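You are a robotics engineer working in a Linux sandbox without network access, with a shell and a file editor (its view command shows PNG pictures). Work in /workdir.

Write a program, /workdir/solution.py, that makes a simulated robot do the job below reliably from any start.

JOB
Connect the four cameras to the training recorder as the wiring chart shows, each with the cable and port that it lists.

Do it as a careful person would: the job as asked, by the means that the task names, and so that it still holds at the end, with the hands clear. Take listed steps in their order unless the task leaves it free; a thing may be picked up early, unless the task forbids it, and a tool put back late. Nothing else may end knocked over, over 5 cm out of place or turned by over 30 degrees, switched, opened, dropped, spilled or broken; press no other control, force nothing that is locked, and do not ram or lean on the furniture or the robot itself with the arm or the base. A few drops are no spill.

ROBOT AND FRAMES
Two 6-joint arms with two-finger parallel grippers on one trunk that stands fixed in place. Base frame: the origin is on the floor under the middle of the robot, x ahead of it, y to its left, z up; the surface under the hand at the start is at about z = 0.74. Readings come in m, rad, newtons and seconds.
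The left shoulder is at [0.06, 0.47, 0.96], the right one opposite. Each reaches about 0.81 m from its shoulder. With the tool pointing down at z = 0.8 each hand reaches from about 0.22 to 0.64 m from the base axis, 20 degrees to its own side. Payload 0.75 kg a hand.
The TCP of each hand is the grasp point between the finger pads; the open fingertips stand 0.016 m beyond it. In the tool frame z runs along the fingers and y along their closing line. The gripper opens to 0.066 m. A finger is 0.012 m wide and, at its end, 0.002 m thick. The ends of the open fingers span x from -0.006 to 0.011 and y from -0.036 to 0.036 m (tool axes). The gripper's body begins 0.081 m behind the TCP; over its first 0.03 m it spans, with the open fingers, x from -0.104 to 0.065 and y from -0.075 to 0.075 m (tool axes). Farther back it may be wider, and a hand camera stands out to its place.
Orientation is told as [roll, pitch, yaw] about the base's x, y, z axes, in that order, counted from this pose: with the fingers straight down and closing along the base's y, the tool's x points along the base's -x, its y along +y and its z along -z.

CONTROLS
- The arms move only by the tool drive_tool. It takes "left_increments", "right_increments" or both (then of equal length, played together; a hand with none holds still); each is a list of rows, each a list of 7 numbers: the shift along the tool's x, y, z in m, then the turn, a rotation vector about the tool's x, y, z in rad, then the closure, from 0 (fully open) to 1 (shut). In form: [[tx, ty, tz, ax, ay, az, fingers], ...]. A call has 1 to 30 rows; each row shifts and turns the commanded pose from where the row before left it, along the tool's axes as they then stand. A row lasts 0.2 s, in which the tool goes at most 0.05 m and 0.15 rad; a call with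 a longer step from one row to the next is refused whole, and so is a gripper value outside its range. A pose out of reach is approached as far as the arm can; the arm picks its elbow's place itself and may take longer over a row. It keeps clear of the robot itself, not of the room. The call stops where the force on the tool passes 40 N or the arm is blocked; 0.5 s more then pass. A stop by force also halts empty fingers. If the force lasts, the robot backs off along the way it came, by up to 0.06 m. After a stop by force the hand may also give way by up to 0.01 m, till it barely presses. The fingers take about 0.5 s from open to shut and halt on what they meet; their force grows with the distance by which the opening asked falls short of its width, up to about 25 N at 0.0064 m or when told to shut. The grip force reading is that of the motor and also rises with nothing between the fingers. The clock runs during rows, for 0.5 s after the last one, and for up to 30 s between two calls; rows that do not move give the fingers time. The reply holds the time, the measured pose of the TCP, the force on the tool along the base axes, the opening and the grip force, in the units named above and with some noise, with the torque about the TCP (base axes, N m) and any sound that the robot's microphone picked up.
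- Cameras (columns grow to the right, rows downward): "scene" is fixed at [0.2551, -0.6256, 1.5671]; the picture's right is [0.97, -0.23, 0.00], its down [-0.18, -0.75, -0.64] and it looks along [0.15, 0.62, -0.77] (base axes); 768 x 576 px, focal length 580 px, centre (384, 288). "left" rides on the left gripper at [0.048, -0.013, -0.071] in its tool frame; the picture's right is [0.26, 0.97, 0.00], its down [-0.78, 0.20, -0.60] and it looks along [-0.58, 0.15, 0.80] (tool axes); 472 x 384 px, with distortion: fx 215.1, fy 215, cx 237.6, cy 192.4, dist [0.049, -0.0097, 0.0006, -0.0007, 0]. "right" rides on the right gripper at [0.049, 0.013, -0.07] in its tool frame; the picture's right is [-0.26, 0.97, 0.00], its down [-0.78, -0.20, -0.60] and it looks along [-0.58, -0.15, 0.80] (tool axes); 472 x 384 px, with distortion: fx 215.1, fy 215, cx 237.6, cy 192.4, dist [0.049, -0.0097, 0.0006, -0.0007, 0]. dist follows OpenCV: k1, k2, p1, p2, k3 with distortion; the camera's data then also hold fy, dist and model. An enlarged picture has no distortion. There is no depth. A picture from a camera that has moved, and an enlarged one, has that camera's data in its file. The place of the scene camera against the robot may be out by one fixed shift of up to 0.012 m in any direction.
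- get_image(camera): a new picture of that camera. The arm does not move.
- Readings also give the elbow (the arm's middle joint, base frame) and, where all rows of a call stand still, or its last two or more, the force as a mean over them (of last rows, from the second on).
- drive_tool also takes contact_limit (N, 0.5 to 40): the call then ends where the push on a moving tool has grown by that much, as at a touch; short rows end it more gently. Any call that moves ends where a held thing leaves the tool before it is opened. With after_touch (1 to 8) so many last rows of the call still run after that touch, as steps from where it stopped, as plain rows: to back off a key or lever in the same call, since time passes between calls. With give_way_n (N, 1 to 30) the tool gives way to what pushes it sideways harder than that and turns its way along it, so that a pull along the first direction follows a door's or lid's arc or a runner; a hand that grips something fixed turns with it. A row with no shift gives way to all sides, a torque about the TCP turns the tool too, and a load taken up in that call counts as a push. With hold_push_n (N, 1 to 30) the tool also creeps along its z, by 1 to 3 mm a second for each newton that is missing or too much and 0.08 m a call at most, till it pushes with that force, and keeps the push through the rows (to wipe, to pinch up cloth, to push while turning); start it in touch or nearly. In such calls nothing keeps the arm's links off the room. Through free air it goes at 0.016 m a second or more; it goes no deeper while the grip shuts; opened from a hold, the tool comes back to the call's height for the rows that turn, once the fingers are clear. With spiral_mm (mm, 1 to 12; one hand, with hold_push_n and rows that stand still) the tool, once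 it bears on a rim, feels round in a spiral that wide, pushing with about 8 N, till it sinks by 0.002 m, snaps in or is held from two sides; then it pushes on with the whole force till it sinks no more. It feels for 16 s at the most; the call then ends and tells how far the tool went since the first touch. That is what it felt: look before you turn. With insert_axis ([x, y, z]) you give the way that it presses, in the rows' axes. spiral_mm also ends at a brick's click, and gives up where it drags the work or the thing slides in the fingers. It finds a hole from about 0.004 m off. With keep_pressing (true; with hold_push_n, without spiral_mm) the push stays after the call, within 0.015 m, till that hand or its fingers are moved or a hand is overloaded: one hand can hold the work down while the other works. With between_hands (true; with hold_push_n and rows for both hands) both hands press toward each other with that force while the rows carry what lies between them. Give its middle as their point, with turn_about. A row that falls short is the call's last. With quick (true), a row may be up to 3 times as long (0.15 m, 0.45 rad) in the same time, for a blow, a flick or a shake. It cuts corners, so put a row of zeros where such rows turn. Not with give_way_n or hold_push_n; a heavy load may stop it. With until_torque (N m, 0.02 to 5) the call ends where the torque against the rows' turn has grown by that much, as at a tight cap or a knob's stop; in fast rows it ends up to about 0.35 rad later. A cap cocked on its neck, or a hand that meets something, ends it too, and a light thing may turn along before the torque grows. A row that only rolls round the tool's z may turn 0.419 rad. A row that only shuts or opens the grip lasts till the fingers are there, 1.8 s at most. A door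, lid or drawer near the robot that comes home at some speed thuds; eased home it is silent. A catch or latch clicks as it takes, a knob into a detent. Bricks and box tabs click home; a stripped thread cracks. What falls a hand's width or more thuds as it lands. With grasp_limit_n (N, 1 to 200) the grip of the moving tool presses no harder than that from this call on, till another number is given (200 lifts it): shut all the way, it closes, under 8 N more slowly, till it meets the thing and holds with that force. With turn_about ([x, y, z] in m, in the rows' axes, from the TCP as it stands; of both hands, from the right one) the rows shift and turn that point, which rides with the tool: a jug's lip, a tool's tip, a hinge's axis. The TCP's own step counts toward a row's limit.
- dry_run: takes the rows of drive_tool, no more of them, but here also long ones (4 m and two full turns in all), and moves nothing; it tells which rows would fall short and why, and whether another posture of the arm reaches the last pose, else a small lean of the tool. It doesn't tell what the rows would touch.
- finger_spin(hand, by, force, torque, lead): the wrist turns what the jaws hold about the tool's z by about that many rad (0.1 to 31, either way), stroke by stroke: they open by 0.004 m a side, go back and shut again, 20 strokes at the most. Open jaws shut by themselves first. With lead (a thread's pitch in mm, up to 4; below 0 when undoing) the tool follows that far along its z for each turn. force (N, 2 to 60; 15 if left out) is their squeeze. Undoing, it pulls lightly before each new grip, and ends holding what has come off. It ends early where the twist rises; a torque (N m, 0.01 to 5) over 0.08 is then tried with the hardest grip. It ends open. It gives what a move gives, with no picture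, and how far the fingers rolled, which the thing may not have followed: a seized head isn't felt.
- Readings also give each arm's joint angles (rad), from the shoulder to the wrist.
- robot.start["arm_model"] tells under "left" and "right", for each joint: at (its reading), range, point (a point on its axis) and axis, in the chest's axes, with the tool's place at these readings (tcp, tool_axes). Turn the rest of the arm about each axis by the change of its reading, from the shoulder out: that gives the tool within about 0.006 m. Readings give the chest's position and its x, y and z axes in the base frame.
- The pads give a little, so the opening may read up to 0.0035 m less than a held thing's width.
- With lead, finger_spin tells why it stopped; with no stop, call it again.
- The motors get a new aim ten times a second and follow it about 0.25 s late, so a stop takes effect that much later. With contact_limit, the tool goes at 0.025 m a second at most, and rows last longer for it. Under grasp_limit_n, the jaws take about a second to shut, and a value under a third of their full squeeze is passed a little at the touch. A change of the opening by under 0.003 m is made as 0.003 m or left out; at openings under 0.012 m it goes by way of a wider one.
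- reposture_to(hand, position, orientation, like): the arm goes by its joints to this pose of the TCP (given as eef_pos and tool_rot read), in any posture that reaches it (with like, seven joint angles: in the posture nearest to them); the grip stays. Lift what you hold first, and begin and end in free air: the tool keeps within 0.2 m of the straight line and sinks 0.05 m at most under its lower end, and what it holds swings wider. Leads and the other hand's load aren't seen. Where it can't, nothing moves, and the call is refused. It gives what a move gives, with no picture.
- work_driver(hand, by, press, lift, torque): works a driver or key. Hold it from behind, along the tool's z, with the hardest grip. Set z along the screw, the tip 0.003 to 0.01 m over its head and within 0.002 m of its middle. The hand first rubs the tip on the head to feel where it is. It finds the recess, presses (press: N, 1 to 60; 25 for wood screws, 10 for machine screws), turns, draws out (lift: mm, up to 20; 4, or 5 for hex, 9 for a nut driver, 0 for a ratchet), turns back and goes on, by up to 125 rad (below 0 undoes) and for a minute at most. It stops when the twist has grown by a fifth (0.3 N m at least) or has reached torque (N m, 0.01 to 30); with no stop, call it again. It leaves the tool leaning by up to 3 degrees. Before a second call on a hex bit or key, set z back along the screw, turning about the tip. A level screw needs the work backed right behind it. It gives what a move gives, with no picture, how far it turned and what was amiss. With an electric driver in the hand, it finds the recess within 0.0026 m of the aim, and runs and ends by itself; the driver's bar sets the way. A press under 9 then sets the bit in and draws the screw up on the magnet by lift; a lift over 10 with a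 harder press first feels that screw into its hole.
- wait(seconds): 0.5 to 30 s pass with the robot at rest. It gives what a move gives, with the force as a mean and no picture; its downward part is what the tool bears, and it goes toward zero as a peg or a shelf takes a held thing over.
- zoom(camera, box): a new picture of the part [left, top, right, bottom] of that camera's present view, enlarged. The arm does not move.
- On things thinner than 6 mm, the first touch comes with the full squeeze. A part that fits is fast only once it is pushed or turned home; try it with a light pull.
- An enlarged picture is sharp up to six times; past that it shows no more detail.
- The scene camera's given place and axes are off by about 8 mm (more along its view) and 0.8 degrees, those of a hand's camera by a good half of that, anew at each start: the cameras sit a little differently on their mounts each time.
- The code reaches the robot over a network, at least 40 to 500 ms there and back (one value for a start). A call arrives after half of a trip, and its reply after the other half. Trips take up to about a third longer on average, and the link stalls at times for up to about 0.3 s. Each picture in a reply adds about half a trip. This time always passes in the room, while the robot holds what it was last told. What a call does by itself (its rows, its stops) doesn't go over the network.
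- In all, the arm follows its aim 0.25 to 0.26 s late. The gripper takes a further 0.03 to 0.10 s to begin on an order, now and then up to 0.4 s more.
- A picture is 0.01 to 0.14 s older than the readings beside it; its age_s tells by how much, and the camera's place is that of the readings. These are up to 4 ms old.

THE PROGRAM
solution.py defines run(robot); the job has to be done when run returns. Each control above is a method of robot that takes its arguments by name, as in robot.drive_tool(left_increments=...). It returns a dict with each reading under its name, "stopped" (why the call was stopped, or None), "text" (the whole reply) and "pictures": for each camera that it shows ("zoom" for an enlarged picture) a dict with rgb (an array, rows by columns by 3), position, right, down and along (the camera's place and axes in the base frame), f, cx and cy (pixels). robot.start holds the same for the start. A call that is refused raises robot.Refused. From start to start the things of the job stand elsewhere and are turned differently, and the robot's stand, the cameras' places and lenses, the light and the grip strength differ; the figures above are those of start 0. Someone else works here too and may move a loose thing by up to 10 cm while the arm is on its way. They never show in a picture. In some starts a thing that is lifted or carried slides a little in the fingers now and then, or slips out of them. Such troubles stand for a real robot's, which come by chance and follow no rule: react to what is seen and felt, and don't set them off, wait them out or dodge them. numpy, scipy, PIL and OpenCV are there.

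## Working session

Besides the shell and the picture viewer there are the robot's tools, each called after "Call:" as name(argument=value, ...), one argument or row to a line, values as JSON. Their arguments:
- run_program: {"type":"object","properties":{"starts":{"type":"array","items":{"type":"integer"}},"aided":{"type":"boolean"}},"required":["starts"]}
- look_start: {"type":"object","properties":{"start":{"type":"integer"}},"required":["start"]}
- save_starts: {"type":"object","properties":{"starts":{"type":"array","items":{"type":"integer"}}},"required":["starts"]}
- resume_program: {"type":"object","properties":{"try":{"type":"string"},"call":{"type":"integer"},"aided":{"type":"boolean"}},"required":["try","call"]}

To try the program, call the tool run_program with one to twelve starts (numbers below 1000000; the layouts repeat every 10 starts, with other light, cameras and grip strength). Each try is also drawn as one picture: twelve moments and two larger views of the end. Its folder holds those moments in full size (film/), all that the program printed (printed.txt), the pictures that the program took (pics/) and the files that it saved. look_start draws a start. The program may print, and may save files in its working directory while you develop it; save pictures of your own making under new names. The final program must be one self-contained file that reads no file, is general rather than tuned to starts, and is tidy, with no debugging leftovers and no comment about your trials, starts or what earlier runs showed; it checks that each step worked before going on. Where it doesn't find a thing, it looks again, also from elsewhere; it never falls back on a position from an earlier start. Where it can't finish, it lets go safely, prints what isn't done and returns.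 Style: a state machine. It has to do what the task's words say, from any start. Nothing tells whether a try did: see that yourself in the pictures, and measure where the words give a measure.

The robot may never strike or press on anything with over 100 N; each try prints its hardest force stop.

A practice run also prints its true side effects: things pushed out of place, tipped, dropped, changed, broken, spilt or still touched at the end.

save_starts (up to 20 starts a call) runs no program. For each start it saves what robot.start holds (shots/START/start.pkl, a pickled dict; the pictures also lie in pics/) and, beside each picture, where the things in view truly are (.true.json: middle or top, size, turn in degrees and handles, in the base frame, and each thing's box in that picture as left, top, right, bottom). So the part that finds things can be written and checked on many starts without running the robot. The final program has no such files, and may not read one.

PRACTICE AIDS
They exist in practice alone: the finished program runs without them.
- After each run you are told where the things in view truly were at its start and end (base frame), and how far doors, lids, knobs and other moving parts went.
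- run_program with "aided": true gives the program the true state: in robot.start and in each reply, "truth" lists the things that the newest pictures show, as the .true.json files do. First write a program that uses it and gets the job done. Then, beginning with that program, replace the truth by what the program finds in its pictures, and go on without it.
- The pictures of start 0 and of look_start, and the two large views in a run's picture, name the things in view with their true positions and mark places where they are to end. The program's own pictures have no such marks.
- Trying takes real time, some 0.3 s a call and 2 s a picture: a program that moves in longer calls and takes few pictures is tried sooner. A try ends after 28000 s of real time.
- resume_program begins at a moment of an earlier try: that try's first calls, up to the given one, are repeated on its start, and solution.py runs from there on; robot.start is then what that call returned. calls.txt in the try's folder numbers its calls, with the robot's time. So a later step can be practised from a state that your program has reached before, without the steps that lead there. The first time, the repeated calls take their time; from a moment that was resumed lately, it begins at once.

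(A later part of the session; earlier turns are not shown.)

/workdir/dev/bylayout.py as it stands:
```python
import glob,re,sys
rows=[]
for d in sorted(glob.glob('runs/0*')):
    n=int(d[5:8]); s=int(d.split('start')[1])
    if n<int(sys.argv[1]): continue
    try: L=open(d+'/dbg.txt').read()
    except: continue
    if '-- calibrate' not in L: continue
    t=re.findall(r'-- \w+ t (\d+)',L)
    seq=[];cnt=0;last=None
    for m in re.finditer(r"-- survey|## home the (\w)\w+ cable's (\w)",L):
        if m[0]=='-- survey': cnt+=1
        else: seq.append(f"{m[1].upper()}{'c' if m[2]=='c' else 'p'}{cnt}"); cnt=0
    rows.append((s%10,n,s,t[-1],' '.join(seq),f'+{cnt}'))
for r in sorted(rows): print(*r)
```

```bash
cd /workdir; cat src/55_plan.py
```

```text
# ---------------------------------------------------------------- choosing what to take, and how

SEATED_DEPTH = NOSE_LENGTH
HOVER, NEAREST_PLACE = 0.11, 0.27
TAILS = (1, 3, 5, 7, 9, 12, 15, 18, 22, 26)


class Grip:
    """A way to pinch a lying plug or cable: the fingers tilted along it, skewed across it and rolled
    about it. Shutting them squares it up."""

    def __init__(self, tilt, skew=0, roll=0, best_tilt=25):
        self.tilt, self.roll, self.square = tilt, roll * DEG, skew == 0 and roll == 0
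        self.R = turn(Z * skew * DEG) @ turn(X * roll * DEG) @ turn(-Y * tilt * DEG) @ FINGERS_DOWN
        self.span = BOOT_WIDTH / np.cos(skew * DEG) + 10 * MM * abs(np.tan(skew * DEG))
        self.cost = abs(tilt - best_tilt) / 12 + (abs(skew) / 18) ** 1.3 + (abs(roll) / 20) ** 1.3
        self.tool = self.placed(self.span + 10 * MM)
        self.held = self.tool.inverse if self.square else Grip(tilt).held
        self.name = (tilt, skew, roll)  #D

    def cost_at(self, roll):
        """What the grip costs on a plug that is rolled so far, or on a cable (None).
        Fingers far askew would jam on a plug's edges, and pass over a cable."""
        if roll is None:
            return self.cost + 6 * (abs(self.roll) > 20 * DEG)
        askew = abs(wrap(4 * (roll - self.roll))) / 4
        return self.cost + (askew / (14 * DEG)) ** 1.3 + 3 * (abs(half_wrap(roll - self.roll)) > 45 * DEG) + 20 * (askew > 24 * DEG)

    def placed(self, opening, back=0.0, roll=0.0):
        """The tool, its fingertips just over the bench, in the frame that the plug would have if it were not rolled."""
        tips = np.vstack([finger_corners(side, opening, 0)[:4] for side in (1, -1)]) @ self.R.T
        height, closing = 1.2 * MM - BOOT_HEIGHT / 2 - tips[:, 2].min(), self.R[:, 1]
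        middle = BOOT_MIDDLE - X * back - tips.mean(0)
        middle += closing * closing[2] * (rise_for(roll) - height - tips[:, 2].mean()) / (1 - closing[2] ** 2)
        return Pose([middle[0], middle[1], height], self.R)

    def fitted(self, view, others, plug):
        """The opening and the place along the plug that keep the fingertips clearest of other things:
        the share of their way that is covered, the opening, and how far back from the boot's middle."""
        ways = []
        for margin, back in product((12 * MM, 9 * MM, 6 * MM), (0, 3 * MM, 6 * MM, -3 * MM * (self.tilt > 22))):
            opening = self.span + margin
            sweep = lattice(np.linspace(-6.5, 6.5, 7) * MM, np.linspace(-1, 1, 25) * (opening / 2 + 3.5 * MM), [0]) @ self.R.T
            covered = view.read(others, view.project(plug(sweep * [1, 1, 0] + BOOT_MIDDLE - [back, 0, 2 * MM]))).mean()
            ways.append((covered + 3 * abs(back) - 3 * margin, covered, opening, back))
        return min(ways)[1:]


PLUG_GRIPS = [Grip(tilt, skew, roll) for tilt, skew, roll in product(
    (25, 32, 40, 21, 17, 8, -5, -20, -35), (0, 15, -15, 30, -30, 42, -42, 54, -54), (0, 9, -9, 17, -17, 26, -26, 35, -35, 44, -44, 53, -53, 62, -62))
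    if abs(tilt) + abs(roll) < 68]
CABLE_GRIPS = [Grip(*angles, 8) for angles in product((8, 25, -12, -30), (0, 25, -25), (0, 12, -12, 24, -24, 36, -36))]


def backed(tool, distance):
    return tool @ Pose(-Z * distance)


def at_socket(socket_pose, held, depth, aside=0.0, up=0.0):
    """The tool's pose that puts the held plug's tip that deep into a socket."""
    return socket_pose @ Pose([depth - NOSE_LENGTH, aside, up]) @ held.inverse


def insertion_cost(hand, socket, held, spare=0.0):
    """How awkward it is to plug in with the plug held so; infinite where the hand cannot."""
    home, before = (at_socket(socket.pose, held, depth) for depth in (SEATED_DEPTH, -0.04))
    if not (hand.can(home, spare / 2, spare) and hand.can(before, spare, spare)):
        return np.inf
    stretch = np.linalg.norm(home(-Z * WRIST_TO_TCP) - hand.chain.shoulder)
    return (100 * max(0, stretch - 0.545) + 12 * max(0, 0.25 - hand.posture(before)[4])
            + 2 * socket.setbacks[hand.side])


def inserters(socket, hands):
    """The hands and square grips that serve for a socket, with how much worse each is than the best."""
    costs = {(hand, grip): grip.cost + insertion_cost(hand, socket, grip.held, 2 * MM)
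             + sum(3 * np.isinf(insertion_cost(hand, socket, grip.held @ pitched(slip))) for slip in (-3 * DEG, 3 * DEG))
             for hand in hands for grip in PLUG_GRIPS if grip.square}
    return {way: cost - min(costs.values()) for way, cost in costs.items() if cost < np.inf}


def can_take(hand, plug, grip, spare=4 * MM):
    return ((plug @ grip.tool)(GRIPPER_BODY)[:, 2].min() > TABLE_Z + 8 * MM
            and all(hand.can(backed(plug @ grip.tool, distance), 3 * MM + spare, spare) for distance in (0, 0.04, HOVER)))


def other_things(view, cable, plug):
    """Where the picture shows cables, other than the plug (or the stretch of cable) at that pose."""
    own = grow(view.mask(*(plug(solid) for solid in (BOOT, CONE, NOSE, STUB))), 1 + 0.7 * MM * view.scale(plug.t))
    return np.float32(view.coloured & ~(own & grow(cable.pixels(view), 2)))


class Sighting:
    """A cable's loose end, with the trail behind it and how doubtful it is: the pose of its plug or, where that
    is hidden, of the last that shows of the cable. mate is the cable's other plug, if that shows too,
    and leash how far the end may go from a seated one."""

    def __init__(self, cable, pose, trail, doubt, hidden=False):
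        self.cable, self.pose, self.trail, self.doubt = cable, pose, trail, doubt
        self.hidden, self.mate, self.leash = hidden, None, 0.45


def on_bench(view, point):
    """Where on the bench a point above it seems to lie."""
    return view.hit(view.project(point), Z * LYING_Z, Z)


def vivid(view, chosen, least=VIVID):
    """Those of the chosen pixels that are of a strong colour, less the thin fringes where two colours meet."""
    return cv2.morphologyEx(np.uint8(chosen & (view.saturation > least) & ~view.fingers), cv2.MORPH_OPEN, np.ones((3, 3)))


def bench_points(view, chosen):
    """The points on the bench behind those of the chosen pixels that are vivid."""
    return view.hit(np.argwhere(vivid(view, chosen)[::3, ::3])[:, ::-1] * 3, Z * LYING_Z, Z)


def loose_plugs(views, cable, devices, expected=None):
    """The cable's loose plugs that the last of the pictures shows; seated ones and mirror images are left out."""
    view, sightings = views[-1], []
    plugs = find_plugs(view, cable)
    if expected:
        plugs.append(best_heading(view, plug_evidence(view, cable), expected(BOOT_MIDDLE),
                                  expected.heading + np.arange(-12, 13, 4) * DEG, 0.015))
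    seated = [on_bench(view, seat(way * BOOT_MIDDLE)) for seat in cable.seats for way in (1, -1)]
    for score, pose in plugs:
        middle = pose(BOOT_MIDDLE)
        apart = 0.008 + 0.035 * np.linalg.norm(middle - view.camera.t)
        if clearance(devices, middle[None]) < 0 or any(np.linalg.norm(middle - seat) < apart for seat in seated):
            continue
        fit = fit_plug(view, cable, pose, 3 * MM, 0)
        if fit.share > 0.4:
            trail = max((trace_cable(seen, plug_evidence(seen, cable), pose, 28) for seen in views), key=len)
            doubt = 8 * max(0, 0.85 - score) + 10 * max(0, 0.8 - fit.share)
            doubt *= 1 + 3 * sum(np.linalg.norm(place - pose.t) < 0.06 for place in cable.mirages)
            sightings.append(Sighting(cable, pose, trail, doubt))
    sightings.sort(key=lambda sighting: sighting.doubt)
    sightings = [sighting for k, sighting in enumerate(sightings) if all(
        np.linalg.norm(sighting.pose(BOOT_MIDDLE) - other.pose(BOOT_MIDDLE)) > 12 * MM for other in sightings[:k])]
    sightings = sightings[:len(cable.open_sockets)]
    if len(sightings) == 2:
        sightings[0].mate, sightings[1].mate = sightings[1].pose, sightings[0].pose
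    return sightings


def cable_trails(view, cable):
    """Trails along all that shows of a cable, in both directions."""
    evidence, points = plug_evidence(view, cable), bench_points(view, cable.pixels(view))
    trails = [trace_cable(view, evidence, level(point, heading * DEG) @ Pose(-CONE_END), 65)
              for point in points[::len(points) // 10 + 1] for heading in range(0, 360, 60)]
    return sorted((trail for trail in trails if len(trail) > 8), key=len, reverse=True)


def course(points):
    """Poses a centimetre apart along a row of points, facing the way to the first."""
    lengths = np.r_[0, np.cumsum(np.linalg.norm(np.diff(points, axis=0), axis=1))]
    points = np.transpose([np.interp(np.arange(0, lengths[-1], 0.01), lengths, axis) for axis in points.T])
    ahead = -gaussian_filter1d(points, 1.2, axis=0, order=1, mode='nearest')
    return [level(point, np.arctan2(way[1], way[0])) for point, way in zip(points, ahead)]


def hidden_ends(views, cable):
    """The places where the cable ends or passes out of sight, first the one farthest along it from its seated plug.
    Short gaps, where it runs under something, are bridged."""
    points = np.vstack([bench_points(view, cable.pixels(view)) for view in views])
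    points = np.unique(np.round(points[np.linalg.norm(points[:, :2], axis=1) < 0.8] / (5 * MM)), axis=0) * 5 * MM
    if len(points) < 20:
        return []
    tree, ends = cKDTree(points), []
    links = minimum_spanning_tree(tree.sparse_distance_matrix(tree, 0.06)).maximum(tree.sparse_distance_matrix(tree, 0.013))
    seats = [on_bench(view, seat(CONE_END)) for seat in cable.seats for view in views]
    known = list(tree.query(seats or [np.median(points, 0)])[1])
    from_seat = dijkstra(links, False, known, min_only=True) if seats else np.ones(len(points))
    for doubt in (3, 9 if seats else 3):
        lengths, before, _ = dijkstra(links, False, known, True, min_only=True)
        path = [np.nan_to_num(lengths, posinf=0).argmax()]
        while before[path[-1]] >= 0 and from_seat[path[-1]] > 0.1:
            path.append(before[path[-1]])
        known += path
        if lengths[path[0]] - lengths[path[-1]] > 0.05:
            end, *back = course(points[path])
            ends.append(Sighting(cable, end, back[2:], doubt, hidden=True))
            ends[-1].leash = min(ends[-1].leash, from_seat[path[0]] - 0.03)
    return ends


def lane_of(views, cable, middle):
    """How far ahead the cable lies near the middle of the bench."""
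    points = np.vstack([middle] + [bench_points(view, cable.pixels(view)) for view in views])
    return np.median(points[np.abs(points[:, 1]) < 0.27, 0])


def crossings(views, cables):
    """Where one cable passes over another, by (upper, lower); the upper one cuts the lower one's picture in pieces."""
    found = []
    for view, (upper, lower) in product(views, permutations(cables, 2)):
        count, labels = cv2.connectedComponents(vivid(view, lower.pixels(view)))
        above, beside = (grow(upper.pixels(view), pixels) for pixels in (2, 5))
        ends = [np.argwhere(beside & (labels == k)) for k in range(1, count) if np.sum(labels == k) > 40]
        for one, other in combinations(filter(len, ends), 2):
            gaps, nearest = cKDTree(one).query(other)
            row, column = (other[gaps.argmin()] + one[nearest[gaps.argmin()]]) // 2
            point = view.hit([column, row], Z * LYING_Z, Z)
            if gaps.min() < 0.055 * view.scale(point) and above[row, column]:
                dbg('over', upper.name, lower.name, np.round(point[:2], 3), round(gaps.min()))  #D
                found.append(((upper, lower), point))
    return dict(sorted(found, key=lambda crossing: -abs(crossing[1][1])))


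class Hook:
    """Two cables that are hooked into each other at a point. They come apart when the plug of the leg that lies on top
    is carried across the other's nearest leg. Bearings about the point count from that leg, the way the plug has to go."""

    def __init__(self, upper, lower, point):
        self.cables, self.point, self.way, self.moves_left = (upper, lower), point, 0, 6

    def heading(self, place):
        return np.arctan2(*(place - self.point)[1::-1])

    def ends(self, sightings):
        """The two plugs that have to change places; None if they do not show."""
        pairs = list(product(*([end for end in sightings if end.cable is cable and end.doubt < 4] for cable in self.cables)))
        if pairs and not self.way:
            angle, ends = min(((wrap(self.heading(lower.pose.t) - self.heading(upper.pose.t)), (upper, lower))
                               for upper, lower in pairs), key=lambda pair: abs(pair[0]))
            self.way = np.copysign(1, angle)
            for end in ends:
                end.cable.laid = [end.pose.t]
        return min(pairs, key=lambda ends: sum(np.linalg.norm(end.pose.t - end.cable.laid[-1]) for end in ends), default=None)

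    def next_move(self, upper, lower, farthest):
        """The plug to move next and where to, or None once they are apart. Where the stand leaves no room
        beyond the lower leg, that is shifted first, and before it the upper one if that is in its way."""
        def bearing(place):
            return self.way * wrap(self.heading(place) - self.heading(lower.pose.t))

        def swung(end, angle):
            reach = np.linalg.norm(end.pose.t - self.point) + 0.01
            return level(self.point, self.heading(lower.pose.t) + self.way * angle) @ Pose(X * reach)

        gap = 0.022 / min(np.linalg.norm(end.pose.t - self.point) for end in (upper, lower))
        now, wish = bearing(upper.pose.t), np.clip(bearing(lower.mate.t) / 2 if lower.mate else 0, gap, 2 * gap)
        best = max((angle for angle in np.linspace(wish, now, 40) if NEAREST_PLACE < swung(upper, angle).t[0] < farthest), default=now)
        dbg('hook', [c.name for c in self.cables], np.round(upper.pose.t[:2], 3), np.round(lower.pose.t[:2], 3), 'gap now wish best', np.round(np.array([gap, now, wish, best]) / DEG, 1))  #D
        if now > gap / 2:
            return None
        if best > 0.9 * gap:
            return upper, swung(upper, best)
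        if best - now > 2.2 * gap:
            return lower, swung(lower, now + gap)
        return upper, swung(upper, best - 3.2 * gap)


def standing_plug(view, socket):
    """The pose of the cable's plug if the picture shows it standing in the socket, all the way or not; else None."""
    if not view.inside(view.project(socket.pose(BOOT))).all():
        return None
    own = socket.cable.pixels(view)
    others = view.fingers | grow(view.coloured & ~own, 1)
    fit = max((fit_edges(view, plug_model(socket.cable, others, False), socket.pose @ Pose(-X * gap * MM),
                         [5 * MM, 2 * MM, 0.7 * MM, 0.02, 0.02, 0.04], (10, 7, 5, 3, 2, 2)) for gap in (0, 5, 10)),
              key=lambda fit: fit.count)
    boot = view.mask(fit.pose(BOOT)) & ~others
    dbg('shows', socket.name, round(own[boot].mean(), 2), boot.sum(), fit.count, round(fit.share, 2), np.round(socket.pose.inverse(fit.pose.t) / MM, 1))  #D
    return fit.pose if fit.share > 0.6 and boot.sum() > 500 and own[boot].mean() > 0.7 else None


def leaning_point(view, cable):
    """Where the cable shows against the face of the stand, or None."""
    pixels = np.argwhere(vivid(view, cable.pixels(view), 1.2 * VIVID))[:, ::-1]
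    points = view.hit(pixels[view.ray(pixels)[:, 0] < 0], STAND_FOOT, X)
    points = points[(np.abs(points - STAND_FOOT - Z * 0.033) < [1, 0.45, 0.034]).all(1)]
    dbg('lean', cable.name, len(points), np.round(points.max(0), 3) if len(points) else '')  #D
    return np.median(points, 0) if len(points) > 15 else None


def leg_pinches(view, cable, hand, apex):
    """The ways to pinch a leg of the cable's loop a little before its apex, as (cost, spot, grip)."""
    spots = [pose @ Pose(-BOOT_MIDDLE) for trail in cable_trails(view, cable)[:4] for pose in trail[2:-2]
             if np.linalg.norm(pose.t - apex) < 0.17]
    grips = sorted((grip for grip in CABLE_GRIPS if not grip.roll), key=lambda grip: grip.cost)
    return [(grip.cost + 30 * grip.fitted(view, other_things(view, cable, spot), spot)[0] + 3 * abs(spot.R[1, 0])
             + 50 * abs(spot(BOOT_MIDDLE)[0] - STAND_X - 0.075)
             + sum(2 * (np.linalg.norm(place - spot.t) < 0.04) for place, _ in cable.tried), spot, grip)
            for spot in spots for grip in islice((grip for grip in grips if can_take(hand, spot, grip)), 1)]


class Pick:
    """A plan to take a plug for a socket: by its boot, or by its cable so many centimetres behind it (tail).
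    final is the grip with which the same hand plugs it in; without one the plug is only moved to a better place."""

    def __init__(self, sighting, socket, hand, grip, spot, tail, cost, final=None):
        self.socket, self.hand, self.grip, self.spot, self.tail, self.final = socket, hand, grip, spot, tail, final
        self.sighting, self.regrips_left = sighting, 2
        self.plug, self.cable, self.trail = sighting.pose, sighting.cable, [] if tail else sighting.trail
        self.origin, self.hover = self.plug.t, backed(spot @ grip.tool, HOVER)
        self.doubt = sighting.doubt + sum(1.5 + 4 * (way in (tail, None)) for place, way in self.cable.tried
                                          if np.linalg.norm(place - self.origin) < 0.03)
        self.cost = cost + self.doubt + (tail and 4 + tail / 4) + (0 if final else 3 + 2 * len(self.cable.laid))
        self.cost += sum(socket.setbacks.values()) + 12 * np.linalg.norm(socket.pose.t - self.origin)
        self.cost += 0 if socket.begun else 170 - 120 * self.origin[0] if socket.framed else 45 + 15 * self.cable.turn
        other, = (s for s in self.cable.sockets if s is not socket)
        if sighting.mate and other.pose:
            mate_on_left = self.plug.inverse(sighting.mate.t)[1] > 0
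            self.cost += 8 * (mate_on_left != (other.pose.t[1] > socket.pose.t[1]))


def plan_picks(sighting, hands, views):
    """All ways to go on with a loose end toward its cable's next socket."""
    spots = {tail: sighting.trail[tail] @ Pose(-BOOT_MIDDLE) for tail in TAILS if tail < len(sighting.trail) - 1
             and clearance([box for box in hands[0].obstacles if box is not STAND], sighting.trail[tail].t[None]) > 0.025}
    socket = sighting.cable.open_sockets[0]
    ways, picks = inserters(socket, hands), []
    for tail, spot in (spots if sighting.hidden else {0: sighting.pose, **spots}).items():
        view = max(views, key=lambda view: view.scale(spot.t) * (view.read(view.fingers, view.project(spot(BOOT)), 1).max() < 1))
        others, roll = other_things(view, sighting.cable, spot), None if tail else sighting.cable.roll
        grips = sorted(CABLE_GRIPS if tail else PLUG_GRIPS, key=lambda grip: grip.cost_at(roll))[:250]
        for hand in hands if ways else ():
            for grip in islice((grip for grip in grips if can_take(hand, spot, grip)), 1 if tail else 14):
                cost = grip.cost_at(roll) + 30 * grip.fitted(view, others, spot)[0]
                cost += sighting.hidden * 80 * max(0, spot.t[0] - socket.pose.t[0] + 0.1)
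                picks.append(Pick(sighting, socket, hand, grip, spot, tail, cost))
                finals = {square: more - square.cost if square.tilt == grip.tilt else more + 2
                          for (inserter, square), more in ways.items() if inserter is hand}
                if finals and not tail and not sighting.cable.goal and abs(half_wrap(roll - grip.roll)) < 45 * DEG:
                    final = min(finals, key=finals.get)
                    picks.append(Pick(sighting, socket, hand, grip, spot, tail, cost + finals[final], final))
    return picks


def next_takers(pick, hands):
    """The hands that serve well for the pick's socket, with the grips in which they would take the plug.
    A twisted cable rolls its plug back the same way wherever that is laid."""
    return [(hand, min((grip for grip in PLUG_GRIPS if grip.tilt == square.tilt), key=lambda grip: grip.cost_at(pick.cable.roll)))
            for (hand, square), cost in inserters(pick.socket, hands).items() if cost < 1.2]


def room_around(pick, views):
    """A function that tells how far other cables, and the seated end of its own, stay from the plug at some place."""
    points = [np.zeros(3)] + [bench_points(view, ~pick.cable.pixels(view)) for view in views]
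    for view, seat in product(views, pick.cable.seats):
        own = bench_points(view, pick.cable.pixels(view))
        points.append(own[np.linalg.norm(own - seat.t, axis=1) < 0.12])
    others, plug = cKDTree(np.vstack(points)), lattice([-0.025, -0.01, 0.01], [0], [0])
    return lambda place: others.query(place(plug))[0].min()


def overreach(pick, place):
    """The cost of taking what is held so far from its cable's seated end that it might pull on that."""
    back = pick.tail * 0.01
    return sum(100 * max(0, np.linalg.norm(place(-X * back) - seat.t) - max(pick.sighting.leash - back, np.linalg.norm(pick.spot.t - seat.t)))
               for seat in pick.cable.seats)


def resting_places(pick, views):
    """Places to leave the plug at, each with its cost: best clear, on the way to its socket, and with the cable
    drawn out straight behind it. Turning the plug the wrong way round would curl the cable up, and turning
    a hidden end far would wind the rest of it round the fingers."""
    def cost(place):
        pull, shift = place(-X * 0.05) - anchor, np.linalg.norm(place.t - pick.plug.t)
        curl = abs(place.heading - chord - wrap(np.arctan2(pull[1], pull[0]) - chord)) / (40 * DEG)
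        return (10 * abs(shift - 0.05) + 6 * np.linalg.norm(place.t - pick.socket.pose.t)
                + (30 + 60 * abs(pick.cable.roll)) * max(0, 0.12 - np.linalg.norm(pull)) + 120 * max(0, 0.04 - room(place)) + curl * min(curl, 3)
                + pick.sighting.hidden * 8 * max(0, abs(wrap(place.heading - pick.plug.heading)) - 60 * DEG)
                + overreach(pick, place) + sum(40 * max(0, 0.08 - np.linalg.norm(place.t - earlier)) for earlier in pick.cable.laid))

    trail = [pick.plug @ Pose(CONE_END)] + pick.trail[1:14]
    anchor, room = trail[-1](-X * 0.01 * (14 - len(trail))), room_around(pick, views)
    way = np.unwrap([pose.heading for pose in trail])[-1]
    chord = way + wrap(np.arctan2(*(pick.plug.t - anchor)[1::-1]) - way)
    places = [level([x, y, LYING_Z], heading * DEG) for x, y, heading in lattice(
        np.arange(NEAREST_PLACE, 0.46, 0.02), np.arange(-0.36, 0.37, 0.02), np.arange(-120, 121, 15))]
    return [(cost(place), place) for place in places]


def nearby_places(pick, views, goal):
    """Places to put the plug down at, each with its cost: best just clear, and near the goal."""
    room, shifts = room_around(pick, views), np.arange(-0.15, 0.151, 0.015)
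    places = [(20 * np.hypot(x, y) + abs(angle) / 40, level(np.r_[goal.t[:2] + [x, y], LYING_Z], goal.heading + angle * DEG))
              for x, y, angle in lattice(shifts, shifts, np.arange(-90, 91, 15))]
    return [(cost + 400 * max(0, 0.018 - room(place)), place) for cost, place in places]


def can_leave(hand, held, place, takers):
    """Whether the hand can set the plug down there, and one of the takers, if any are named, can have it."""
    tool = place @ held.inverse
    return (clearance(hand.obstacles, place(np.array([NOSE_TIP, CONE_END]) + Z * 0.025)) > 0.03
            and all(hand.can(tool.shifted(Z * z), 0.012, 4 * MM) for z in (0, 0.06))
            and (not takers or any(can_take(taker, place, grip, 0.012) for taker, grip in takers)))
```

```bash
cd /workdir; cat src/50_hand.py
```

```text
# ---------------------------------------------------------------- hands and what they see

def zoom_box(picture, local, factor):
    """The box that enlarges a camera's view around a point given in its own axes."""
    size = np.array(picture['rgb'].shape[1::-1])
    middle = local[:2] / max(local[2], 0.01) * picture['f'] + [picture['cx'], picture['cy']]
    corner = np.clip(middle - size / factor / 2, 0, size - size / factor)
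    return [float(value) for value in (*corner, *(corner + size / factor))]


class Hand(Arm):
    """An arm with the camera that rides on its gripper."""

    def __init__(self, robot, side, readings):
        super().__init__(robot, side, readings)
        self.lens = robot.start['pictures'][side]
        self.mount = self.pose.inverse @ View(self.lens).camera
        self.offset, self.finger_share, self.tilt, self.white = Pose(), 0.6, np.zeros(3), np.ones(3)
        self.obstacles = [STAND]

    @property
    def eye(self):
        """Where the camera really is on the tool."""
        return Pose(R=turn(self.tilt)) @ self.mount @ self.offset

    def can(self, pose, gap=4 * MM, spare=0.0):
        """Whether the tool reaches the pose and stays clear of everything there.
        The robot itself keeps it off the stand, going by the readings and by wide open fingers."""
        q = self.posture(pose, spare)
        if q is None or clearance(self.obstacles, pose(GRIPPER)) <= gap:
            return False
        read = self.chain.forward(q - self.bias)[0]
        return clearance([STAND], read(GRIPPER)) > gap + 4 * MM and clearance([STAND], read(OPEN_TIPS)) > 0.012 + spare / 2

    def route(self, q, goal, height):
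        """Poses that rise to that height or more, swing over and come down on the goal; None if there are none."""
        start = self.chain.forward(q)[0]
        lowest = max(height, min(start.t[2], goal.t[2]))
        floor = min(lowest, max(height, TABLE_Z + 0.1)) - 0.012
        for z in lowest + np.arange(0, 0.3, 0.025):
            up, over = (pose.shifted(Z * max(0, z - pose.t[2])) for pose in (start, goal))
            rise = start.line_to(up, 0.02, 0.1) if up.t[2] > start.t[2] else []
            fall = over.line_to(goal, 0.02, 0.1) if over.t[2] > goal.t[2] else []
            first, last = self.chain.track(q, rise), self.posture(over, -5 * MM)
            if first is None or last is None or rise and not self.can(up, -1, -5 * MM):
                continue
            way = self.chain.swing(first[-1], last)
            gap = min(0.02, *(clearance(self.obstacles, pose(LADEN_GRIPPER)) - 2 * MM for pose in (up, over)))
            if all(pose.t[2] > floor and clearance(self.obstacles, pose(LADEN_GRIPPER)) > gap for pose in way):
                return rise + way + fall
        return None

    def go(self, goal, height=0.0):
        """Travel to the goal, by way of an easy pose if need be; True if the tool got there."""
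        if not self.can(goal, 0, -5 * MM):
            dbg('no route: bad goal', fmt(goal))  #D
            return False
        way = self.route(self.joints, goal, height)
        for y, z in ((0.2, 0.86), (0.3, 0.92), (0.15, 1.0)):
            if way is None:
                via = tool_pose([0.35, y * self.sign, z])
                legs = self.route(self.joints, via, height), self.route(self.posture(via), goal, height)
                way = legs[0] + legs[1] if all(legs) else None
        if way is None: dbg('no route', fmt(self.pose), fmt(goal))  #D
        return way is not None and self.move(way) and self.pose.distance(goal)[0] < 0.02

    def look(self, point, factor):
        """An enlarged picture around a point, with the fingers marked in it."""
        box = zoom_box(self.lens, (self.pose @ self.eye).inverse(point), factor)
        view = View(self.robot.zoom(camera=self.side, box=box)['pictures']['zoom'], self.white)
        view.angles = self.angles_for(view.camera @ self.mount.inverse)
        view.tool = self.chain.forward(view.angles + self.bias)[0]
        view.camera = view.tool @ self.eye
        near, far = (view.mask(view.tool(finger_corners(side, self.width - 0.8 * MM, 55 * MM)))
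                     for side in (-self.sign, self.sign))
        view.near_finger, view.fingers = grow(near, 2), grow(near | far, 2)
        return view

    def vantage(self, point, distance, slope, heading=0.0, lean=0.0):
        """The tool's pose from which the camera sees a point just clear of the fingertips, along
        a line that rises by slope from straight down and leans toward the arm's own side."""
        tool = tool_pose(np.zeros(3), heading, slope - 13 * DEG)
        tool = tool.shifted(-tool_pose(point, heading, slope).R[:, 2] * distance - tool(self.mount.t))
        return Pose(point, turn(-X * self.sign * lean)) @ tool

    def close_vantages(self, point, wish=0):
        """Poses from which to look closely at a socket there, first those that face the wished way (degrees)."""
        ways = lattice([0.15, 0.18, 0.21], [48, 40, 32, 56], [0, 15, -15, 30, -30])
        for distance, slope, heading in sorted(ways, key=lambda way: np.abs(way - [0.15, 48, wish]) @ [30, 0.08, 0.08]):
            pose = self.vantage(point, distance, slope * DEG, heading * DEG)
            if self.can(pose, 0.012) and self.posture(pose)[4] > 0.25:
                yield pose

    def calibrate(self):
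        """Over the bare bench: find where the camera sits against the fingertips, and its tint.
        True if the fingers' outline fits well."""
        view = self.look(self.pose(Z * TIP_Z), 1.6)
        guesses = lattice([-7, 0, 7], [-7, 0, 7], [-14, -7, 0, 7, 14]) * MM @ view.camera.R.T
        best = max((fit_edges(view, finger_model(self.width), view.tool.shifted(guess), [8 * MM] * 3 + [0.4 * DEG] * 3,
                              (20, 14, 9, 5, 3, 2), view.tool) for guess in guesses), key=lambda fit: fit.share)
        dbg('fingers', best.count, round(best.share, 2))  #D
        if best.share > self.finger_share:
            self.offset, self.finger_share = self.mount.inverse @ best.pose.inverse @ view.camera, best.share
        bench = view.rgb[~view.fingers & (view.grey > 80) & (view.rgb.max(2) < 245) & (view.saturation < 0.3)]
        if len(bench) > 1000:
            self.white = self.white * np.median(bench / bench.mean(1, keepdims=True), 0)
        return best.share > 0.93


# ---------------------------------------------------------------- the things of the job

COLOUR_NAMES = {'red': 0, 'orange': 25, 'yellow': 55, 'green': 135, 'blue': 215, 'purple': 265, 'pink': 320}


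class Socket:
    """A socket that the chart names."""

    def __init__(self, name, mark, framed, cable):
        self.name, self.mark, self.framed, self.cable = name, mark, framed, cable
        self.pose, self.measured = None, False
        self.begun = self.filled = self.proud = False
        self.setbacks = {'left': 0, 'right': 0}

    def gap_to(self, plug):
        """How far a plug's boot stands off the socket."""
        return -self.pose.inverse(plug.t)[0]

    @property
    def boxes(self):
        """The device around the socket, and the plug in it."""
        pose = level(np.r_[self.pose.t[:2], SOCKET_Z], self.pose.heading)
        plug = [(pose, [-0.045, -0.007, -0.007], [0, 0.007, 0.006])] * self.filled
        if self.framed:
            return plug + [(pose, [0, -0.076, -1], [0.2, 0.076, 0.025])]
        return plug + [(pose, [0, -0.049, -1], [0.12, 0.049, 0.039]), (pose, [0.002, -0.04, 0], [0.12, 0.04, 0.09]),
                       (pose, [-0.008, -0.036, 0.06], [0.14, 0.036, 0.118])]


class Cable:
    """A row of the chart: a cable, known by its hue, and its two sockets."""

    def __init__(self, row, hues):
        camera, self.hue, port = row
        gaps = wrap(np.array(hues) - self.hue) / 2
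        self.hues = (gaps[gaps < -1e-6].max(initial=-35 * DEG), gaps[gaps > 1e-6].min(initial=35 * DEG))
        self.name = min(COLOUR_NAMES, key=lambda name: abs(wrap(COLOUR_NAMES[name] * DEG - self.hue)))
        self.sockets = [Socket(f"the {self.name} cable's camera", camera, False, self),
                        Socket(f"the {self.name} cable's recorder port", port, True, self)]
        self.roll, self.tried, self.laid, self.mirages = 0.0, [], [], []
        self.turn, self.goal = 0, None

    @property
    def open_sockets(self):
        return [socket for socket in self.sockets if socket.measured and not socket.filled]

    @property
    def twisted(self):
        """Whether its loose plug would roll over when let go."""
        return abs(self.roll) > 22 * DEG

    @property
    def seats(self):
        return [socket.pose for socket in self.sockets if socket.filled]

    def pixels(self, view):
        offset = np.angle(view.chroma * np.exp(-1j * self.hue))
        return view.coloured & (offset > self.hues[0]) & (offset < self.hues[1])


def identify_sockets(view, sockets, faces, reach):
    """Those of the sockets that show near the given faces, each known by its mark: {socket: pose}."""
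    found = {}
    for framed in {socket.framed for socket in sockets}:
        places = [place for face in faces for place in match_sockets(view, face, framed, view.fingers, reach, 0.6 * MM)]
        tried = []
        for score, pose in sorted(places, key=lambda place: -place[0]):
            pixel, scale = view.project(pose.t), view.scale(pose.t)
            if any(np.linalg.norm(pixel - other) < 8 * MM * scale for other in tried):
                continue
            tried.append(pixel)
            fit = fit_edges(view, socket_model(framed, view.fingers), pose, [0.04] * 3 + [0.06] * 3, (5, 4, 3, 3, 2, 2))
            if fit.share < 0.6:
                continue
            kin = [socket for socket in sockets if socket.framed == framed]
            mark = socket_mark(view, fit.pose, framed)
            if mark is not None:
                kin.sort(key=lambda socket: -(socket.mark @ mark))
                if kin[0].mark @ mark > max(0.6, kin[1].mark @ mark + 0.15):
                    found.setdefault(kin[0], fit.pose)
            elif score > 0.85 and not framed:
                for socket in kin:
                    if socket.pose and np.linalg.norm(socket.pose.t - fit.pose.t) < 0.045:
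                        found.setdefault(socket, fit.pose)
    return found


class Sight:
    """A socket's pose as a hand's camera saw it, and how far off (m, rad) that is likely to be."""

    def __init__(self, hand, view, socket, pose, shift, angle):
        self.hand, self.angles, self.socket, self.seen = hand, view.angles, socket, view.camera.inverse @ pose
        self.doubt = np.repeat([shift, angle], 3)

    @property
    def pose(self):
        return self.hand.chain.forward(self.angles + self.hand.bias)[0] @ self.hand.eye @ self.seen


def reconcile(hands, sights):
    """Find the joints' bias, the cameras' tilt and the sockets' poses that explain the sights best,
    given that all sockets are level, at one height, and face much the same way."""
    sockets = list(dict.fromkeys(sight.socket for sight in sights))
    count, first = len(sockets), 9 * len(hands)
    values = np.concatenate([np.r_[hand.bias, hand.tilt] for hand in hands]
                            + [np.r_[socket.pose.t[:2], socket.pose.heading] for socket in sockets])
    prior = block_diag(np.diag(np.tile([1 / 2.5] * 6 + [1 / 0.5] * 3, len(hands))),
                       np.kron(np.eye(count) - 1 / count, [0, 0, 1 / 0.7])) / DEG
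    for tolerance in (1000, 20, 6, 3, 2, 2):
        slopes, misses = [prior], [prior @ values]
        for sight in sights:
            h, s = 9 * hands.index(sight.hand), first + 3 * sockets.index(sight.socket)
            tool, J = sight.hand.chain.forward(sight.angles + sight.hand.bias)
            seen, slope = tool @ sight.hand.eye @ sight.seen, np.zeros((6, len(values)))
            slope[:, h:h + 6], slope[3:, h + 6:h + 9], slope[[0, 1, 5], [s, s + 1, s + 2]] = J, tool.R, -1
            slope[:3, h:h + 9] += np.cross(slope[3:, h:h + 9].T, seen.t - tool.t).T
            miss = np.r_[seen.t - [*values[s:s + 2], SOCKET_Z], turn_vector(seen.R @ turn(-Z * values[s + 2]))]
            weight = 1 / np.hypot(sight.doubt, miss / tolerance)
            slopes.append(slope * weight[:, None])
            misses.append(miss * weight)
        values = values - np.linalg.lstsq(np.vstack(slopes), np.concatenate(misses), rcond=None)[0]
        for hand, errors in zip(hands, values[:first].reshape(-1, 9)):
            hand.bias, hand.tilt = errors[:6], errors[6:]
    for socket, (x, y, heading) in zip(sockets, values[first:].reshape(-1, 3)):
        socket.pose = level([x, y, SOCKET_Z], heading)
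    dbg('reconciled', len(sights), 'rms', round(float(np.sqrt(np.mean(np.square(misses[1:])))), 2), 'last', np.round(miss / np.repeat([MM, DEG], 3), 1), np.round(np.r_[sight.hand.bias, sight.hand.tilt] / DEG, 1))  #D
```

```bash
cd /workdir; ls runs | tail -24; python3 dev/bylayout.py 55 2>&1 | tail -50
```

```text
059_start188
059_start189
059_start193
059_start199
060_start200
060_start201
060_start202
060_start203
060_start204
060_start205
060_start206
060_start207
060_start208
060_start209
060_start211
060_start219
061_start214
061_start221
061_start223
061_start224
061_start229
061_start231
061_start233
061_start239
0 55 160 742 Pc1 Oc2 Rc1 Gc2 Op1 Gp1 Rp2 Pp1 +1
0 59 180 772 Pc1 Oc2 Rc1 Gc2 Op1 Gp1 Rp2 Pp1 +1
0 60 200 1041 Pc2 Gp1 Gc1 Op2 Oc1 Rc1 Pp6 Rp3 +1
1 55 161 1086 Rc1 Gc2 Pc1 Oc2 Op1 Gp2 Rp1 Pp4 +1
1 59 181 2954 Rc1 Gc2 Oc2 Pc7 Op2 Gp22 Pp1 Rp8 +1
1 60 201 1203 Pc1 Rc1 Pp1 Gp4 Gc5 Op2 Oc4 Rp1 +1
1 60 211 1033 Pc1 Rc1 Pp1 Gp4 Gc2 Op2 Oc2 Rp2 +1
1 61 221 829 Pc5 Rc1 Oc2 Gc3 Op3 Gp2 +1
1 61 231 855 Pc7 Rc1 Oc2 Gc1 Op1 Gp2 Rp1 +1
2 55 162 987 Rc1 Gc2 Pc2 Oc2 Op3 Gp5 Rp1 Pp1 +1
2 59 182 1088 Rc1 Gc2 Pc1 Oc2 Gp1 Op3 Pp1 Rp1 +1
2 60 202 965 Rc1 Gp2 Gc1 Pc1 Op2 Oc2 Rp1 Pp2 +1
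3 55 163 931 Oc2 Gc2 Op2 Rp1 Gp3 Pp3 +1
3 55 173 937 Pc1 Oc2 Rc1 Gc2 Op1 Gp2 Rp1 Pp5 +1
3 59 183 1054 Pc1 Oc2 Rc1 Gc2 Op1 Rp1 Gp2 Pp8 +1
3 59 193 1484 Pc1 Oc2 Rc1 Gc2 Op1 Gp2 Rp1 Pp11 Rp5 +1
3 60 203 1462 Pc1 Rc1 Pp1 Gp2 Gc1 Rp1 Op3 Rp19 +1
3 61 223 822 Rc6 Gc1 Pc1 Oc2 Op1 Rp2 Pp1 Gp2 +1
3 61 233 805 Rc6 Gc1 Pc1 Oc2 Op1 +3
4 55 164 1299 Rc1 Gc2 Pc1 Oc2 Op3 Gp4 Rp1 Pp5 +1
4 59 184 2007 Pc1 Rc1 Gc3 Oc2 Gp3 Pp1 Rp1 Op32 +1
4 60 204 1064 Rc1 Op1 Oc3 Gp2 Gc2 Pc1 Rp1 Pp2 +1
4 61 214 845 Rc4 Gc3 Pc1 Oc3 Op1 Gp2 Rp1 Pp2 +1
4 61 224 810 Rc4 Gc2 Pc1 Oc2 Gp1 Rp1 Pp2 +2
5 55 165 778 Rc1 Pc1 Oc2 Gc2 Gp1 Op1 Rp2 Pp2 +1
5 59 185 744 Rc1 Pc1 Oc2 Gc2 Gp1 Op1 Rp1 Pp2 +1
5 60 205 837 Pc1 Rc1 Gp2 Gc2 Op2 Oc2 Pp2 Rp1 +1
6 55 166 983 Pc1 Oc2 Rc2 Gc2 Op2 Gp3 Rp2 Pp2 +1
6 59 186 798 Pc1 Oc2 Rc1 Gc2 Op3 Gp1 Rp1 Pp2 +1
6 60 206 996 Pc1 Op2 Oc1 Rc1 Gp3 Gc3 Pp4 Rp1 +1
7 55 167 1024 Pc1 Rc1 Oc2 Gc2 Gp4 Op2 Rp1 Pp1 +1
7 59 187 924 Pc1 Rc1 Oc2 Gc2 Op1 Gp1 Rp1 Pp2 +1
7 60 207 934 Pc1 Rc1 Gp2 Gc2 Op2 Oc2 Pp1 Rp1 +1
8 55 168 853 Pc1 Rc1 Gc1 Oc2 Gp3 Op1 Rp1 Pp1 +1
8 59 188 998 Pc1 Rc1 Gc1 Oc2 Pp1 Op6 Rp1 Gp5 +1
8 60 208 862 Rc1 Pc1 Gp2 Gc1 Op2 Oc2 Rp1 Pp2 +1
9 55 169 2218 Pc1 Oc2 Gc2 Rc3 Gp7 Op2 Pp2 +24
9 55 179 2234 Pc1 Oc2 Gc2 Rc3 Op2 Gp9 Rp13 +5
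9 59 189 1428 Pc1 Oc2 Gc2 Rc2 Gp2 Op6 Pp2 Rp14 +1
9 59 199 4504 Pc1 Oc2 Gc2 Rc24 Op3 Gp2 Rp36 Pp2 +29
9 60 209 1457 Pc1 Rc1 Gp2 Gc1 Op4 Rp5 Oc2 Pp4 +3
9 60 219 1428 Pc1 Rc1 Gp2 Gc1 Rp7 +16
9 61 229 858 Rc4 Pc1 Oc2 Gc2 Op2 Gp2 Pp2 +1
9 61 239 852 Rc4 Pc1 Oc2 Gc2 Op1 Gp2 Pp2 +2
```

```bash
cd /workdir; cat dev/story.py | head -40; python3 dev/brief.py 061_start239 | head -70
```

```text
"""story.py RUN lo hi [cols] [S]: a top view stitched from each survey."""
exec(open('/workdir/dev/lib.py').read())
import re
def topview(view,S):
    xs=np.arange(0.53,0.13,-1/S); ys=np.arange(0.47,-0.47,-1/S)
    P=np.stack([np.repeat(xs[:,None],len(ys),1),np.repeat(ys[None],len(xs),0),np.full((len(xs),len(ys)),0.745)],-1).reshape(-1,3)
    px=view.project(P).reshape(len(xs),len(ys),2).astype(np.float32)
    im=cv2.remap(np.uint8(np.clip(view.rgb,0,255)),px[...,0],px[...,1],cv2.INTER_AREA)
    f=cv2.remap(np.uint8(~view.fingers),px[...,0],px[...,1],cv2.INTER_NEAREST)
    return im,f>0
R=Replay(sys.argv[1]); lo,hi=int(sys.argv[2]),int(sys.argv[3]); cols=int(sys.argv[4]) if len(sys.argv)>4 else 3; S=int(sys.argv[5]) if len(sys.argv)>5 else 520
groups=[]
for n,t in R.lines:
    if t.startswith('-- survey'): groups.append([n,[],''])
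    elif t.startswith('survey') and groups: groups[-1][1].append(n)
    elif re.match('## (pick|tug)',t) and groups and not groups[-1][2]:
        m=re.search(r"(pick|tug) the (\w)\w+ cable's (\w)",t); p=re.findall(r'\[([^\]]*)\]',t)[0].split()
        groups[-1][2]=(f'{m[1]} {m[2].upper()}{"c" if m[3]=="c" else "p"}',float(p[0]),float(p[1]))
out=[]
for n,idx,what in groups:
    if not lo<=n<=hi or not idx: continue
    acc=None
    for i in idx[::-1]:
        im,f=topview(R.view(i),S); acc=im*0 if acc is None else acc; acc[f]=im[f]
    acc=np.ascontiguousarray(acc)
    if what: cv2.circle(acc,(int((0.47-what[2])*S),int((0.53-what[1])*S)),9,(0,0,255),1)
    cv2.putText(acc,f'{n} {what[0] if what else ""}',(3,14),0,.5,(255,255,0),1); out.append(np.pad(acc,((0,3),(0,3),(0,0))))
while len(out)%cols: out.append(out[0]*0)
cv2.imwrite('/tmp/m.png',np.vstack([np.hstack(out[k:k+cols]) for k in range(0,len(out),cols)])[...,::-1])
== 061_start239
 order ['red','purple','orange','green'] [['orange','red']]
84 Rc L (25,-15,-17) r [.23 .142] -96 g l >(341.3144.3-7.9)
109 Oc L (25,0,0) r [.388 .096] -68 g l >(305.461.8-81.8)
136 Rc L (21,0,0) d21 [.337 .142] -68 g l e HOME
174 Pc R (21,0,0) d21 [.349 -.018] 80 g l e HOME
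216 Oc L (25,0,0) r [.303 .066] -80 g l >(35.-8.-75.)
240 Oc R (25,0,0) d25 [.35 -.082] -72 g l e HOME
279 Gc R (25,-15,0) r [.376 -.134] 104 g l >(37.12.9.)
304 Gc L (25,0,0) d25 [.364 .12 ] 92 g l e HOME
344 Op R (32,0,0) d32 [.446 .086] 40 g l RG >(42.489.44.6) g l e HOME
400 Gp R (25,0,0) r [.457 -.107] -24 g l >(43.8.45.) !stop
422 Gp L (32,0,0) d32 [.44 -.101] -32 g l RG >(414.8-117.7-46.8) g l e not home [4. -2.4 1.3] e not home [.2 -2.6 1.6] e !stop HOME
513 Pp R (25,0,0) r [.3 -.057] 64 g l >(33.4.6.)
538 Pp L (21,0,0) d21 [.329 .039] 64 g l e HOME
591 tug Rp L 7 (8,0,12) [.17 .435] 159.5 !stop w.0048 >(27.36.105.) !stop
```

```bash
cd /workdir; python3 dev/story.py 061_start239 0 860 4 0.5; echo done
```

```text
doneTraceback (most recent call last):
  File "/workdir/dev/story.py", line 11, in <module>
    R=Replay(sys.argv[1]); lo,hi=int(sys.argv[2]),int(sys.argv[3]); cols=int(sys.argv[4]) if len(sys.argv)>4 else 3; S=int(sys.argv[5]) if len(sys.argv)>5 else 520
                                                                                                                       ~~~^^^^^^^^^^^^^
ValueError: invalid literal for int() with base 10: '0.5'
```

```bash
cd /workdir; python3 dev/story.py 061_start239 0 860 3 560; echo done
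```

```text
done
```

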